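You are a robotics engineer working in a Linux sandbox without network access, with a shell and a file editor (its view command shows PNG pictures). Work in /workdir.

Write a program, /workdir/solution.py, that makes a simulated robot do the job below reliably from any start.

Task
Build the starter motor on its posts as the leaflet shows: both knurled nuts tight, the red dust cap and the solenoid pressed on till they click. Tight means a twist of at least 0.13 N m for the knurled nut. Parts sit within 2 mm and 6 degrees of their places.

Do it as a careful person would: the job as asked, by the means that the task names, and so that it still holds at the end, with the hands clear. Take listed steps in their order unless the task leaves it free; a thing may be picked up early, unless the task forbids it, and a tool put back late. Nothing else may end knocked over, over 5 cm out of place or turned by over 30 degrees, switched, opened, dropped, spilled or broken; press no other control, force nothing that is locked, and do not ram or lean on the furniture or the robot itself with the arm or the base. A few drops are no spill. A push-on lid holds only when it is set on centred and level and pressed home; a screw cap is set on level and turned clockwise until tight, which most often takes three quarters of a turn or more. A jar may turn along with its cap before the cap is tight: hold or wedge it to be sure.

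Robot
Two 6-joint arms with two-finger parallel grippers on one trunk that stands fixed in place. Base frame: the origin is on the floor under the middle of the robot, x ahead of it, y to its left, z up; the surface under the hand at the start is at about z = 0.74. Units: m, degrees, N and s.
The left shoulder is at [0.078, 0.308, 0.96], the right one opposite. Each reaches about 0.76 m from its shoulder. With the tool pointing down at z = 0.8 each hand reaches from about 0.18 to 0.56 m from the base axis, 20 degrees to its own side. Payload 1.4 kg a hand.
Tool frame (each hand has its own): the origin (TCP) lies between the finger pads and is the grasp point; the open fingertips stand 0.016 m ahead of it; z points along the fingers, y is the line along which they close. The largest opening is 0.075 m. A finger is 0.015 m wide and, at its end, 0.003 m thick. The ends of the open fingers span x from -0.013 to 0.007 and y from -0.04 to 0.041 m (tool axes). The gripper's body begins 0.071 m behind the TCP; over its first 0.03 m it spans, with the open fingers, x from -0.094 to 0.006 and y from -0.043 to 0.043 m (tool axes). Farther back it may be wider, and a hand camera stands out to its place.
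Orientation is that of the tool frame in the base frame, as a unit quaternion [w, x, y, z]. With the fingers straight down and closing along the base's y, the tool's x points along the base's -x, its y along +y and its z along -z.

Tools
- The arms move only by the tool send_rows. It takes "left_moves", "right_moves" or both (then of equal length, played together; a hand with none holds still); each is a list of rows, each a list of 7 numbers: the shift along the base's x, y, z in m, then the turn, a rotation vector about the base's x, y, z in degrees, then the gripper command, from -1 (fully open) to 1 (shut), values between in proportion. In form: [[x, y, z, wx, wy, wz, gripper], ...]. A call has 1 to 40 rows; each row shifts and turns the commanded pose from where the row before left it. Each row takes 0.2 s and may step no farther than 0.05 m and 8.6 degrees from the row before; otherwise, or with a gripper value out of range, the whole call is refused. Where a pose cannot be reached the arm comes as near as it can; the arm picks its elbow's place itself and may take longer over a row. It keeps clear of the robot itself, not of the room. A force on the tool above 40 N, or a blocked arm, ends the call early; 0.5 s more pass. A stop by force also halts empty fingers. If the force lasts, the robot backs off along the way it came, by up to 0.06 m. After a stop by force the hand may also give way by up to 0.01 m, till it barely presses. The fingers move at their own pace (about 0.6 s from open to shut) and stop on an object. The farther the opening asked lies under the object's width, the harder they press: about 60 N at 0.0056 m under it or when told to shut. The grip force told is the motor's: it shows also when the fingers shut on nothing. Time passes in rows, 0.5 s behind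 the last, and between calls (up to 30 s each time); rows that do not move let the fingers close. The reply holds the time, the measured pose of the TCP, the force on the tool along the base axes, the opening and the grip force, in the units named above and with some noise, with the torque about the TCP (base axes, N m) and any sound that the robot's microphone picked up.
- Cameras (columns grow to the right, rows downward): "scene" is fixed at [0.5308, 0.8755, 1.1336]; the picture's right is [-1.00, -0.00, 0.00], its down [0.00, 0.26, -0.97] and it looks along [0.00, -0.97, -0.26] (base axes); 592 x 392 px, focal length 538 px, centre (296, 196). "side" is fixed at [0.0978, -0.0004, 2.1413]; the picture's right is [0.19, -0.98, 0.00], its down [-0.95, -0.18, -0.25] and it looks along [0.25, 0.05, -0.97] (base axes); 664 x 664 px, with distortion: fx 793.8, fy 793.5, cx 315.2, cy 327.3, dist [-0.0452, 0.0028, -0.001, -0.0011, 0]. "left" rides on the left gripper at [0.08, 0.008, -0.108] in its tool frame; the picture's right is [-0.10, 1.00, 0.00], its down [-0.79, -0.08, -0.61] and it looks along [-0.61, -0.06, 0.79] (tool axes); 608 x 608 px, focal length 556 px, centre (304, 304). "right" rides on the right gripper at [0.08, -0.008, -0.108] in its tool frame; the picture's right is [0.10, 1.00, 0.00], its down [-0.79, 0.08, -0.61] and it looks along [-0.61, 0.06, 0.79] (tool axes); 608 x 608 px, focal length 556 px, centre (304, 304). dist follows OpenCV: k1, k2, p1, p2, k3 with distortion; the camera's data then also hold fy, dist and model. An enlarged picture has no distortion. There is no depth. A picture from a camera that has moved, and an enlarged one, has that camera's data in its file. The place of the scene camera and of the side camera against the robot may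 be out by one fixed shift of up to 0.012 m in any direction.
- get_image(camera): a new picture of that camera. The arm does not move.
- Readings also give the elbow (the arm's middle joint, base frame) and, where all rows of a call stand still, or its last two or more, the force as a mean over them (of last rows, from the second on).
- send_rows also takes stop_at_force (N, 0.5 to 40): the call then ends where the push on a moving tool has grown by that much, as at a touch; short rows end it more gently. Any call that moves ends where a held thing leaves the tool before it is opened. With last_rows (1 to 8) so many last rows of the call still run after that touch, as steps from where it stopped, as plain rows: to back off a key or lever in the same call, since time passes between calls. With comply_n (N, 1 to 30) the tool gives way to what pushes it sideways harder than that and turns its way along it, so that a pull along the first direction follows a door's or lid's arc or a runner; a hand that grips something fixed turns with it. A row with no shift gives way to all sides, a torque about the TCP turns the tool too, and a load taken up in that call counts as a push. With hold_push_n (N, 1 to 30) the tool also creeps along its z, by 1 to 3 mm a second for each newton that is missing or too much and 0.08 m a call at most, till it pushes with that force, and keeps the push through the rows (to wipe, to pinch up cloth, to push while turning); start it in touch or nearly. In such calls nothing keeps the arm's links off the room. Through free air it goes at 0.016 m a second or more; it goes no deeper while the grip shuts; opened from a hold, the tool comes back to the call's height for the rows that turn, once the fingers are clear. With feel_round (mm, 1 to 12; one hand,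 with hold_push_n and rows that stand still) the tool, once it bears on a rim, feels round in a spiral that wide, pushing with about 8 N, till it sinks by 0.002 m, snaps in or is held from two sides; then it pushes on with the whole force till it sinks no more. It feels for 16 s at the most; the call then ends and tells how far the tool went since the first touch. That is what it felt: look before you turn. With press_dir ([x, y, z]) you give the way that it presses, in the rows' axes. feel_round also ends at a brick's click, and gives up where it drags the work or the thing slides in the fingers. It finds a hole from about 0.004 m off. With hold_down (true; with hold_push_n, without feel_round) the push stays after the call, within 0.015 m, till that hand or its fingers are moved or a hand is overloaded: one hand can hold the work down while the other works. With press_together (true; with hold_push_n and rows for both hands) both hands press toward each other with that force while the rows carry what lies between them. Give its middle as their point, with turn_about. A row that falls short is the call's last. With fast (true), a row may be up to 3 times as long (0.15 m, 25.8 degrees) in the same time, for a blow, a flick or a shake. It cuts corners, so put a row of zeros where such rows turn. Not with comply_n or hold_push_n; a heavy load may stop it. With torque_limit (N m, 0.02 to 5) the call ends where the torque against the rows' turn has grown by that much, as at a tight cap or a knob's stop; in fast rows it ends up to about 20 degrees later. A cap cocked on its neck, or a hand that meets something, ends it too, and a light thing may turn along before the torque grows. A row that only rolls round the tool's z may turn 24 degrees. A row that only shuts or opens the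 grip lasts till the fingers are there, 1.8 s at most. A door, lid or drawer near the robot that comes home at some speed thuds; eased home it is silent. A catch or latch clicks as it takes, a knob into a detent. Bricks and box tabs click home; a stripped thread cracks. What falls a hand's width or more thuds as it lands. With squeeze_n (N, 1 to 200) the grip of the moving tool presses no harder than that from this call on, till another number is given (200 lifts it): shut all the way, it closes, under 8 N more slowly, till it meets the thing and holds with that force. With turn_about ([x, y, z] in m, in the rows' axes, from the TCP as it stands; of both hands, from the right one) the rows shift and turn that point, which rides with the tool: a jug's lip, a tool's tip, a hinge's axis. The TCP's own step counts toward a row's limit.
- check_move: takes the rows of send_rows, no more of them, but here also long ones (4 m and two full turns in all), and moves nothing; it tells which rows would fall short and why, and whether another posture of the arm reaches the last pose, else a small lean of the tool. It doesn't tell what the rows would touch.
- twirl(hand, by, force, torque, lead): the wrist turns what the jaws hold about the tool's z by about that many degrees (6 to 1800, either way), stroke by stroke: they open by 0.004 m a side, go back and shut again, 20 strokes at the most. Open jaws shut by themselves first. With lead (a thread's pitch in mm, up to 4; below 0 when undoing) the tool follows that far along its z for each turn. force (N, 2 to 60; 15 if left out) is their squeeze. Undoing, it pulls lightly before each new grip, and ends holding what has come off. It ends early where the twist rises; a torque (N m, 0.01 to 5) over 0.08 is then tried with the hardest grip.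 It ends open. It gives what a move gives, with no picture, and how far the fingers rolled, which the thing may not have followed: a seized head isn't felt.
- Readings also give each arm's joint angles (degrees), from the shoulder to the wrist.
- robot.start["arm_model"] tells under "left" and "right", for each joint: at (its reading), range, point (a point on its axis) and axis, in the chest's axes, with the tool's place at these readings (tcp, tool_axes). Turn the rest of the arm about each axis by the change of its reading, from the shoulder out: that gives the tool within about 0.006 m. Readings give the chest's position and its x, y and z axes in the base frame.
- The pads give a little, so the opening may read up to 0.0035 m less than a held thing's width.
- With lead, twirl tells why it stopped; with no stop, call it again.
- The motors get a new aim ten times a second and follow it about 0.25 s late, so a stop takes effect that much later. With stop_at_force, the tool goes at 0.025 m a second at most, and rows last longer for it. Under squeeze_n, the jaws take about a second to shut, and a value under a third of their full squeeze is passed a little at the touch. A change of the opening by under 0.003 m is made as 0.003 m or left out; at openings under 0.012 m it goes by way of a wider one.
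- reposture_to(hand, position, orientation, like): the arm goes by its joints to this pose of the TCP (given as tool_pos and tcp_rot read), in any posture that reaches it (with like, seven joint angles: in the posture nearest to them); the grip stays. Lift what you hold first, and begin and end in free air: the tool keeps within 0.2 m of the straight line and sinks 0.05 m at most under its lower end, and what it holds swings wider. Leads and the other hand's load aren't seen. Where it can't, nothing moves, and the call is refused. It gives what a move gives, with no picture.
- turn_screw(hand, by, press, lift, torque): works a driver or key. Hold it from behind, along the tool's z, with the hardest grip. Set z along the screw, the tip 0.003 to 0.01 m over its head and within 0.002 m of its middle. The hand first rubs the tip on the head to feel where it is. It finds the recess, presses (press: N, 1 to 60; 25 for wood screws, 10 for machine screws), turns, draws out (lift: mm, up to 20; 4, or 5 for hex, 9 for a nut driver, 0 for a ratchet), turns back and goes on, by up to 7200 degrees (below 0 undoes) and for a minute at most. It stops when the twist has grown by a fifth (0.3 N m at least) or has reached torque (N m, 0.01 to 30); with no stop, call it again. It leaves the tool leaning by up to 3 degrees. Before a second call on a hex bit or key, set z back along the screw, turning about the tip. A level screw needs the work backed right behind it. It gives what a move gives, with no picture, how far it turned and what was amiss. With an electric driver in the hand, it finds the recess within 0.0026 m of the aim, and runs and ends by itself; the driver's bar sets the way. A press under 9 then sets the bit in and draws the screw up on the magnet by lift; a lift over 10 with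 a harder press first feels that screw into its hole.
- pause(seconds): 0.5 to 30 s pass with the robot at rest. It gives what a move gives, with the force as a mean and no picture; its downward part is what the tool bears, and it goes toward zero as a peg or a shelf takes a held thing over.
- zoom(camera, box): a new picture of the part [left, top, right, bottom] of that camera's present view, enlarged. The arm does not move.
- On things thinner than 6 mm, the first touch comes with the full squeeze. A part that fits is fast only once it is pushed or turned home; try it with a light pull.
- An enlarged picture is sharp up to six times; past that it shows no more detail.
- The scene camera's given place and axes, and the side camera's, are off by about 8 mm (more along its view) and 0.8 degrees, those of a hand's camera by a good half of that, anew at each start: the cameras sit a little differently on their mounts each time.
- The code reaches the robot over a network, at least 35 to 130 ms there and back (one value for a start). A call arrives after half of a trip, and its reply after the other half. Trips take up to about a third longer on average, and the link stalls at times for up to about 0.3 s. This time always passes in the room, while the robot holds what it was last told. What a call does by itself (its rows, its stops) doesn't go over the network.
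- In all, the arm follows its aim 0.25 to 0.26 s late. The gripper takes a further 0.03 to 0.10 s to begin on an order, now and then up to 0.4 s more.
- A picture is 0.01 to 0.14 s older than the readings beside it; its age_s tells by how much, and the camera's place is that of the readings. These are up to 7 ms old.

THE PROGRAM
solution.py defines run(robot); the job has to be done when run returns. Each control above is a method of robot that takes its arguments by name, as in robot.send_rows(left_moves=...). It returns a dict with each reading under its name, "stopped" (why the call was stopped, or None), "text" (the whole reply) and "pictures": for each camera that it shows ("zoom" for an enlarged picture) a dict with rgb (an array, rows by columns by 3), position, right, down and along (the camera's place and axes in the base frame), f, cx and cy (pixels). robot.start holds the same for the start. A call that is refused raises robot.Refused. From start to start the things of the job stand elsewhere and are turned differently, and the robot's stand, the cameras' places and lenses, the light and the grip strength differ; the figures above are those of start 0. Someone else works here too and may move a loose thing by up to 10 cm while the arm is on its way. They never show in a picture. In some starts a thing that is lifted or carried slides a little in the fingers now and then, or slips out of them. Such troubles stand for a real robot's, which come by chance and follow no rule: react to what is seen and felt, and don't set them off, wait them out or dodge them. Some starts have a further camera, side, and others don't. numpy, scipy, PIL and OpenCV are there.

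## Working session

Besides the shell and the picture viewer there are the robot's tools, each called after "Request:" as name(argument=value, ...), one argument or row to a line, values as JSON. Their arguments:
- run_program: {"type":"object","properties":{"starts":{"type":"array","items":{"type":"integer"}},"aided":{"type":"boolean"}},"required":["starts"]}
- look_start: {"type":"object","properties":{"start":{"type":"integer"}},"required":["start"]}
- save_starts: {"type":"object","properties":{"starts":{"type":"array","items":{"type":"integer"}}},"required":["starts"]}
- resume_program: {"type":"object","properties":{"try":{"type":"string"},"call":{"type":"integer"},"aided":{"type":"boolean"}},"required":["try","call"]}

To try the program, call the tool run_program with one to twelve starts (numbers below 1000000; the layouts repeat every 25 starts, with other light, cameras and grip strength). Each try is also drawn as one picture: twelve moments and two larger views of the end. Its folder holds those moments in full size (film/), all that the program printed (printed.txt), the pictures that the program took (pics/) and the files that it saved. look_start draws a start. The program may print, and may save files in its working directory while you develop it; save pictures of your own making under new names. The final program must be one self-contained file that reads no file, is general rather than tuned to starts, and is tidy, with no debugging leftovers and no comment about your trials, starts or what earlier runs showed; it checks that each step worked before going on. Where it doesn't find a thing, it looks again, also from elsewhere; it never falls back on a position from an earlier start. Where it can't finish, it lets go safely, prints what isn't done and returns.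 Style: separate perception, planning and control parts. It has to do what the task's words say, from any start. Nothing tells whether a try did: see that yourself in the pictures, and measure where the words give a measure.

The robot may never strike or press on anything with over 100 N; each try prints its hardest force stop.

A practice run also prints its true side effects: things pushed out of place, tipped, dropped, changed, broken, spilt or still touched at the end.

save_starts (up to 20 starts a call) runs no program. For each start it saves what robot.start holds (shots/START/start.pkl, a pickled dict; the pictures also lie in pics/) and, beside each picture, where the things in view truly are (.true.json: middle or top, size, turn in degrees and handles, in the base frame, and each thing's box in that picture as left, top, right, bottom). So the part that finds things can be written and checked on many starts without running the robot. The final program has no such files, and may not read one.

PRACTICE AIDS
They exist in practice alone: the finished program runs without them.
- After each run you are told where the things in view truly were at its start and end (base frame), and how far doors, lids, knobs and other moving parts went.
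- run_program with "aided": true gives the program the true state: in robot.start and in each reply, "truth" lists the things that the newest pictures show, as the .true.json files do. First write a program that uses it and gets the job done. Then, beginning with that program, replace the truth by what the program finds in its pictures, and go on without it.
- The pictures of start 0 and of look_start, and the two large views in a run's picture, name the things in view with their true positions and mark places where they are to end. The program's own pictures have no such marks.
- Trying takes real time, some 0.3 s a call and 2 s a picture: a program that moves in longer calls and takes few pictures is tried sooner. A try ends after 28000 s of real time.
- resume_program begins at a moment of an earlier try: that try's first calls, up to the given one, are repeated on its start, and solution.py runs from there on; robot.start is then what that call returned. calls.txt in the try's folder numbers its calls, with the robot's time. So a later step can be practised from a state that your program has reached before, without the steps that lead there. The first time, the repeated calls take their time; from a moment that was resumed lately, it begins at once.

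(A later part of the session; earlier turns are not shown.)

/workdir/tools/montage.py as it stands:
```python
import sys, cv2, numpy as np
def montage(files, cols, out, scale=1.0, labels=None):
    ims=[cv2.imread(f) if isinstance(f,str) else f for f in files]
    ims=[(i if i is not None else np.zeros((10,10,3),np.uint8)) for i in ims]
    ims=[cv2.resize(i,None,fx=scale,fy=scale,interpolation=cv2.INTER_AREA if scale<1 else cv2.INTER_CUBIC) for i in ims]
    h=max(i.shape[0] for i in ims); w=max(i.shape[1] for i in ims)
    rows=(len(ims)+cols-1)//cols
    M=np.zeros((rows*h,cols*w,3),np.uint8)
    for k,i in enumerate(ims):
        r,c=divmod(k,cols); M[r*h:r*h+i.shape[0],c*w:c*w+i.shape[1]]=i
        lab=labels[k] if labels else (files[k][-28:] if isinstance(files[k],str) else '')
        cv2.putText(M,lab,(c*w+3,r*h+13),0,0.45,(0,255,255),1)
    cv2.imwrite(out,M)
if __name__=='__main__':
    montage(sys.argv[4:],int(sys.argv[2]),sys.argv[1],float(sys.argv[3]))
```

```bash
cd /workdir && ls && cat solution.py && wc -l src/*.py && cat dev/devjob.py && ls runs | tail -20
```

```text
dev
old
pics
runs
scratch
shots
solution.py
src
src_040
start0
tools
import sys
sys.path.insert(0, '/workdir/dev')
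from devjob import drive
def run(robot):
    drive(robot)
   104 src/a_geometry.py
    89 src/b_kinematics.py
   300 src/c_solids.py
   162 src/d_parts.py
     2 src/devnote.py
   274 src/e_fitting.py
   116 src/ee_colours.py
   132 src/f_calibration.py
   231 src/g_world.py
   321 src/h_grasps.py
   272 src/i_routes.py
   277 src/j_arms.py
   238 src/k_sight.py
   293 src/l_survey.py
   112 src/m_mover.py
   122 src/mm_scout.py
   163 src/n_handling.py
   366 src/o_insertion.py
   197 src/p_job.py
  3771 total
"""The job with notes and overlay pictures, for practice runs."""
import sys,os,time,pickle,traceback
for p in ('src','dev','tools'): sys.path.insert(0,'/workdir/'+p)
from p_job import *
import devnote
from montage import montage
np.set_printoptions(precision=2,suppress=True,linewidth=200)
LOG=open('notes.txt','w')
def devlog(*w): print(*w,file=LOG,flush=True)
def draw(v,items,occ):
    im=(255*(v.rgb[:,:,::-1]/255.)**.75).astype(np.uint8).copy()
    for (sh,T),col in zip(items,((0,255,0),(255,0,255),(0,255,255))):
        P=seen_edges(sh,T,v,occ+[b for b in items if b[0] is not sh],most=1500)[0]
        for u in v.project(apply(T,P)): cv2.circle(im,(int((u[0]-.5)*16),int((u[1]-.5)*16)),10,col,-1,cv2.LINE_AA,4)
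    return im
class DevJob(Job):
    count=0
    def __init__(self,robot):
        super().__init__(robot); devnote.HOOK[0]=self.note
    def note(self,tag,views=(),shapes=(),**kw):
        self.count+=1; out=[]
        for k,x in kw.items():
            if k=='fit': out.append('score %s n %s'%(x.scores,x.counts.astype(int)))
            elif k in('moved','miss','sd'): out.append('%s %s'%(k,np.r_[x[:3]/MM,np.degrees(x[3:])]))
            else: out.append('%s %s'%(k,x))
        devlog('%3d %.1f'%(self.count,self.rig.reply['t']),tag,*out)
        if views:
            os.makedirs('n',exist_ok=True)
            ims=[draw(v,[(sh,Ts[i]) for sh,Ts in shapes],[]) for i,v in enumerate(views)]
            cv2.imwrite('n/%03d_%s.jpg'%(self.count,tag.replace(' ','_')),np.hstack(ims),[1,88])
            dump(self,'n/%03d.pkl'%self.count,views=list(views),shapes=[Ts for _,Ts in shapes])
BYNAME={k.name:k for k in KINDS}; BYNAME['starter armature']=ARMATURE
import copyreg
def kind_named(n): return BYNAME[n]
copyreg.pickle(Kind,lambda k:(kind_named,(k.name,)))
def unpack_view(d,jpg):
    v=View.__new__(View); v.__dict__=d; v.rgb=cv2.imdecode(jpg,1); v.paint_maps={}; v.hands=[]; v.__dict__.setdefault('balance',None); return v
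copyreg.pickle(View,lambda v:(unpack_view,({k:x for k,x in v.__dict__.items() if k not in('rgb','store','paint_maps','hands')},cv2.imencode('.jpg',np.ascontiguousarray(v.rgb),[1,96,cv2.IMWRITE_JPEG_SAMPLING_FACTOR,cv2.IMWRITE_JPEG_SAMPLING_FACTOR_444])[1])))
def dump(job,name,**more):
    w=job.world; sh=w._shape; w._shape=(-1,None)
    pickle.dump(dict(world=w,arms=job.rig.arms,cal=job.calibration.__dict__,lenses={h:View(np.zeros((8,8,3),np.uint8),v.f,v.centre,v.camera) for h,v in job.sight.lenses.items()},reply={k:v for k,v in job.rig.reply.items() if k!='pictures'},count=job.count,
        balances=job.sight.balances,table=job.scout.table,last_seen=job.last_seen,nuts_tight=job.nuts_tight,**more),open(name,'wb')); w._shape=sh
def restore(name,robot=None):
    d=pickle.load(open(name,'rb')); job=DevJob.__new__(DevJob); job.robot=robot; job.count=d['count']
    for v in d['lenses'].values(): v.rgb=np.zeros((608,608,3),np.uint8); v.size=np.array([608,608])
    job.calibration=Calibration.__new__(Calibration); job.calibration.__dict__=d['cal']; job.calibration.adopt(job.calibration.state)
    job.rig=Rig.__new__(Rig); job.rig.__dict__.update(robot=robot,calibration=job.calibration,reply=d['reply'],arms=d['arms'],heard='')
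    job.world=d['world']; job.sight=Sight.__new__(Sight); job.sight.__dict__.update(robot=robot,rig=job.rig,calibration=job.calibration,lenses=d['lenses'],world=job.world,balances=d.get('balances',{}))
    job.mover=Mover(job.rig,job.calibration,job.world); devnote.HOOK[0]=job.note; job.scout=Scout(job); job.scout.table=d.get('table'); job.last_seen=d.get('last_seen',{}); job.nuts_tight=d.get('nuts_tight',False)
    for k,x in World(np.eye(4)).__dict__.items(): job.world.__dict__.setdefault(k,x)
    for v in d.get('views',()): v.hands=job.sight.hands(v.posture.hand)
    job.saved=d; return job
class Counting:
    """wraps the robot, counts calls"""
    def __init__(s,robot,n=0): s._r=robot; s.start=robot.start; s.Refused=robot.Refused; s.n=n; s.real=0; s.log=[]; s.job=None
    def __getattr__(s,k):
        f=getattr(s._r,k)
        def g(**kw):
            t=time.time(); r=f(**kw); s.n+=1; s.real+=time.time()-t; s.last=r
            s.log.append(dict(n=s.n,real=time.time()-t,call=k,kw=kw,reply={a:b for a,b in r.items() if a not in('pictures','truth')},postures=s.job and {h:a.posture for h,a in s.job.rig.arms.items()},aims=s.job and {h:(a.aim.copy(),a.way.copy()) for h,a in s.job.rig.arms.items()}))
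            return r
        return g
def drive(robot,state=None,last=18,patch=None):
    """state: None (from the start) or a pkl to restore"""
    import resource
    t0=time.time(); robot=Counting(robot)
    if state:
        job=restore(state,robot); robot.n=job.saved['call']; job.rig.take_reply(robot.start)
        for h in HANDS: job.rig.resync(h)
    else: job=DevJob(robot)
    robot.job=job
    def stamp(tag):
        dump(job,f'{tag}.pkl',call=robot.n); devlog('STEP',tag,'call',robot.n,'t %.0f real %.0f in calls %.0f cpu %.0f MB %d'%(job.rig.reply['t'],time.time()-t0,robot.real,time.process_time(),resource.getrusage(0).ru_maxrss//1000))
    class Enough(Exception): pass
    def build(step):
        i=len(job.world.built); stamp(f's{i}')
        if i>=last: raise Enough
        Job.build(job,step)
    def tighten(): stamp('nuts'); Job.tighten(job)
    def find(kinds,area):
        V=job.scout.views; before=list(job.world.loose); ok=Scout.find(job.scout,kinds,area); loose=job.world.loose; job.world.loose=before
        dump(job,'find%03d.pkl'%job.count,views=V,kinds=kinds,area=area); job.world.loose=loose
        devlog('FOUND',', '.join('%s %.2f %s t%.0f'%(t.kind.name,t.score,(t.middle/MM).round().astype(int),angle_between(t.T[:3,2],EZ)) for t in loose if t not in before)); return ok
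    job.build,job.tighten,job.scout.find=build,tighten,find
    try:
        if patch: patch(job)
        try:
            if not state: job.prepare()
            job.assemble(); devlog('DONE')
        except Stuck as trouble: devlog('GAVE UP',trouble,job.left_to_do()[:1]); dump(job,'crash.pkl',call=robot.n)
        job.stand_clear()
    except Enough: pass
    except Exception:
        devlog('CRASH',traceback.format_exc()); dump(job,'crash.pkl',call=robot.n)
    stamp('end'); pickle.dump(robot.log,open('log.pkl','wb'))
import glob,json
def views_of_run(run,cal):
    """all hand-camera pictures of a run (not resumed) with poses by a calibration"""
    d='/workdir/runs/'+run; L=pickle.load(open(d+'/log.pkl','rb')); files=[f for f in sorted(glob.glob(d+'/pics/*.png')) if '/000_' not in f]; out=[]; last=None
    for e in L:
        if e['call'] in('get_image','zoom'):
            f=files.pop(0); j=json.load(open(f[:-4]+'.json')); h=e['kw']['camera']
            if h not in HANDS: continue
            p=e.get('postures',{}).get(h) or Posture(h,joint_reading(last,h),0)
            v=View(cv2.imread(f)[:,:,::-1].copy(),j['f'],(j['cx'],j['cy']),cal.camera(p)); v.posture=p; v.width=last[h+'_width']; v.file=f; out.append(v)
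        elif 'left_width' in e['reply']: last=e['reply']
    return out
036_start4
036_start5
036_start6
036_start7
036_start9
037_start87
038_start87
039_start87
040_start11
040_start12
040_start13
040_start16
040_start17
040_start18
040_start19
040_start20
040_start21
040_start22
040_start23
040_start8
```

```bash
cd /workdir && cat src/p_job.py && cat tools/sum.sh tools/brief.py
```

```text
from o_insertion import *

ATTEMPTS = 10
NUT_STEPS = [step for step in STEPS if step.kind is NUT]


class Job:
    """Builds the motor step by step, and tries again where something goes wrong."""

    def __init__(self, robot):
        self.robot = robot
        self.calibration = Calibration(robot.start)
        self.world = World(self.calibration.bench())
        self.rig = Rig(robot, self.calibration)
        self.sight = Sight(robot, self.rig, self.calibration, self.world)
        self.mover = Mover(self.rig, self.calibration, self.world)
        self.scout = Scout(self)
        self.last_seen, self.nuts_tight = {}, False

    def holder(self):
        return next((hand for hand in HANDS if self.rig.arms[hand].load), None)

    def way_to_fetch(self, step):
        """The first move for the handiest loose part of a step's kind, or else for another that is in its way."""
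        world = self.world
        things = [thing for thing in world.loose if thing.kind is step.kind]
        things = [thing for thing in things if world.on_motor(thing.middle)] or things

        def cheapest(tight):
            plans = [next_transfer(Site(Setting(world, thing), thing.T, tight=tight), step) for thing in things]
            return min(plans, key=lambda plan: plan[1])[0]

        transfer = cheapest(False)
        if transfer is None and not world.on_motor(things[0].middle) and things[0].score > CLEAR_CREDIT:
            transfer = clearing_move(world, things[0], step) or cheapest(True)
        if transfer is None:
            world.doubt(things[0])
            raise Lost(step.kind, things[0].middle, "can't be gripped where it seems to lie")
        return transfer

    def plan(self, step, direct):
        """The next move toward doing a step. Unless it may be direct, a held part is set down first."""
        if hand := self.holder():
            here = InHand(self.world, hand, self.rig.arms[hand].load)
            transfer = (here.setting.thing.kind is step.kind and next_transfer(here, step, direct)[0]) or way_down(here)
            if transfer is None:
                raise Stuck(f"there is no way to set the {here.setting.thing.kind.name} down")
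        else:
            transfer = self.way_to_fetch(step)
        note("==", kind=transfer.target.thing.kind.name, hand=transfer.hand, cost=round(transfer.cost, 1), tilt=transfer.target.grips.tilt[transfer.give.index], lift=transfer.give.lift, direct=bool(transfer.target.step))
        return transfer

    def perform(self, skill):
        """Runs a skill. The pose of the hand at which one has failed is shunned from then on."""
        try:
            return skill.run()
        except Stuck:
            self.world.failed_tools.append((skill.hand, skill.planned))
            raise

    def look_at_seat(self, step):
        """Views of a step's seat from both hands, from places chosen for that."""
        seat, kind, views = self.world.seat(step), step.kind, []
        points = apply(seat, np.array([heading(a) * kind.shape.girth * 0.8 + EZ * kind.height for a in range(0, 360, 45)]))
        for hand in HANDS:
            def preference(lines):
                length = np.linalg.norm(lines, axis=1)
                return 4 * length + np.abs(lines[:, 2] / length + 0.7) + lines[:, 1] / length * SIDE[hand]

            self.mover.park(other(hand))
            if self.mover.look_from(hand, points, (0.2, 0.25, 0.31), preference, self.world.motor()):
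                views += self.sight.motor_views([hand], points.mean(0))
        return views

    def check_seat(self, step, views):
        """Books a part as built if the views show it on its seat, and as loose if they show it near there."""
        world, kind, seat = self.world, step.kind, self.world.seat(step)
        if kind is NUT:
            seat = shifted(seat, EZ * (NutInsertion.THREAD - step.seat[2]) * MM)
        for again in (False, True):
            views = self.look_at_seat(step) if again or not views else views
            fit = self.sight.measure_seated(kind, seat, views)
            seen = any(view.anchored for view in views) and fit.score > 0.45 + 0.1 * (kind is PLANET) and credit_for(kind, fit, views, world.motor()) > 0.25
            note("after", views, [(kind.shape, fit.seen_at), (world.motor_shape(), [world.bench] * 2)], fit=fit, moved=motion_between(seat, fit.T, seat[:3, 3]), anchors=np.array([v.anchor_score for v in views]), paint=round(painted(kind, fit, views, world.motor()), 2))
            if seen and is_seated(kind, fit.T, seat):
                world.built.append(Thing(kind, inv(world.bench) @ (fit.T if kind in LOOSELY_SEATED else seat)))
                return True
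        if seen:
            world.loose.append(Thing(kind, fit.T))
        else:
            self.last_seen[kind] = seat[:3, 3]
        return False

    def recover(self, trouble):
        """Takes both hands back into free air after a trouble."""
        note("TROUBLE", trouble=trouble)
        if isinstance(trouble, Lost):
            self.last_seen[trouble.kind] = trouble.where
        for hand, arm in self.rig.arms.items():
            try:
                if arm.grip > 0.99 and not arm.load:
                    self.rig.let_go(hand, arm.width + 10 * MM)
                self.mover.back_out(hand)
            except Stuck as further:
                self.recover(further)

    def is_missing(self, kind):
        known = self.world.built + self.world.loose + [arm.load for arm in self.rig.arms.values() if arm.load]
        return sum(thing.kind is kind for thing in known) < sum(step.kind is kind for step in STEPS)

    def find_again(self, step):
        """Looks for a lost part. Tells whether it has turned up on its seat."""
        where = self.last_seen.pop(step.kind, None)
        if where is not None and np.linalg.norm((where - self.world.seat(step)[:3, 3])[:2]) < 0.03 and where[2] > self.world.seat(step)[2, 3] + MM:
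            loose = len(self.world.loose)
            if self.check_seat(step, []):
                return True
            if len(self.world.loose) > loose:
                return False
        self.scout.search(step.kind, where)
        return False

    def build(self, step):
        """Puts a part on its seat, by way of the board where it has to be gripped anew."""
        kind, world, failures = step.kind, self.world, 0
        world.failed_tools = []
        for _ in range(ATTEMPTS):
            try:
                for lost in [lost for lost in self.last_seen if lost is not kind]:
                    self.scout.search(lost, self.last_seen.pop(lost))
                if self.is_missing(kind) and self.find_again(step):
                    return
                transfer = self.plan(step, direct=failures < 2)
                if not self.holder():
                    failures = 0
                    self.perform(Picking(self, transfer))
                if transfer.target.step is None:
                    self.perform(SettingDown(self, transfer))
                elif self.check_seat(step, self.perform(INSERTIONS.get(kind, Insertion)(self, transfer))):
                    return
            except Stuck as trouble:
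                failures += 1
                self.recover(trouble)
        raise Stuck(f"the {kind.name} could not be put in its place")

    def tighten(self):
        """Runs both nuts down before either is pulled tight, so that the bracket stays level."""
        far, near = zip(NUT_STEPS, [thing for thing in self.world.built if thing.kind is NUT])
        for (step, nut), tight in ((far, False), (near, True), (far, True)):
            for attempt in range(4):
                try:
                    Tightening(self, step, nut).run(tight)
                    break
                except Stuck as trouble:
                    self.recover(trouble)
            else:
                raise Stuck("a nut could not be tightened")
        self.nuts_tight = True

    def prepare(self):
        self.scout.calibrate(view_of(self.robot.start["pictures"]["scene"]))
        self.scout.survey([step.kind for step in STEPS])

    def assemble(self):
        for step in STEPS[len(self.world.built):]:
            self.build(step)
            if step is NUT_STEPS[-1]:
                self.tighten()

    def stand_clear(self):
        """Sets down whatever is still held, and parks both hands."""
        for _ in range(4):
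            try:
                if hand := self.holder():
                    transfer = way_down(InHand(self.world, hand, self.rig.arms[hand].load))
                    if transfer:
                        self.perform(SettingDown(self, transfer))
                for hand in HANDS:
                    self.mover.rise(hand)
                return
            except Stuck as trouble:
                self.recover(trouble)

    def left_to_do(self):
        return [f"fit the {step.kind.name}" for step in STEPS[len(self.world.built):]] + ["tighten the nuts"] * (not self.nuts_tight)


def run(robot):
    job = Job(robot)
    try:
        job.prepare()
        job.assemble()
    except Stuck as trouble:
        print(f"Stopped, since {trouble}. Not done: {', '.join(job.left_to_do())}.")
    else:
        print("The starter motor is built.")
    job.stand_clear()
# sum.sh RUN : troubles and outcomes of each start
for d in /workdir/runs/$1_start*; do echo "== $(basename $d)"; grep -E "TROUBLE|GAVE|DONE|CRASH|Error|STEP end|^  File.*src" $d/notes.txt | sed -e 's/ TROUBLE trouble//' | cut -c1-150 | awk '{k=$0; sub(/^ *[0-9]+ [0-9.]+ /,"",k); if(k==p){n++}else{if(n)print "   (x" n+1 ")"; n=0; print}; p=k} END{if(n)print "   (x" n+1 ")"}'; done
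"""brief.py RUNFOLDER [regex to drop] : compact notes"""
import re,sys
drop=sys.argv[2] if len(sys.argv)>2 else None
for l in open('/workdir/runs/'+sys.argv[1]+'/notes.txt'):
    l=re.sub(r'np.float64\((-?\d+\.\d\d?)\d*\)',r'\1',l.rstrip()); l=re.sub(r' +',' ',l); l=re.sub(r'(\.\d{4})\d+',r'\1',l).replace('[ ','[').replace(' ]',']')
    if drop and re.search(drop,l): continue
    print(l[:200])
```

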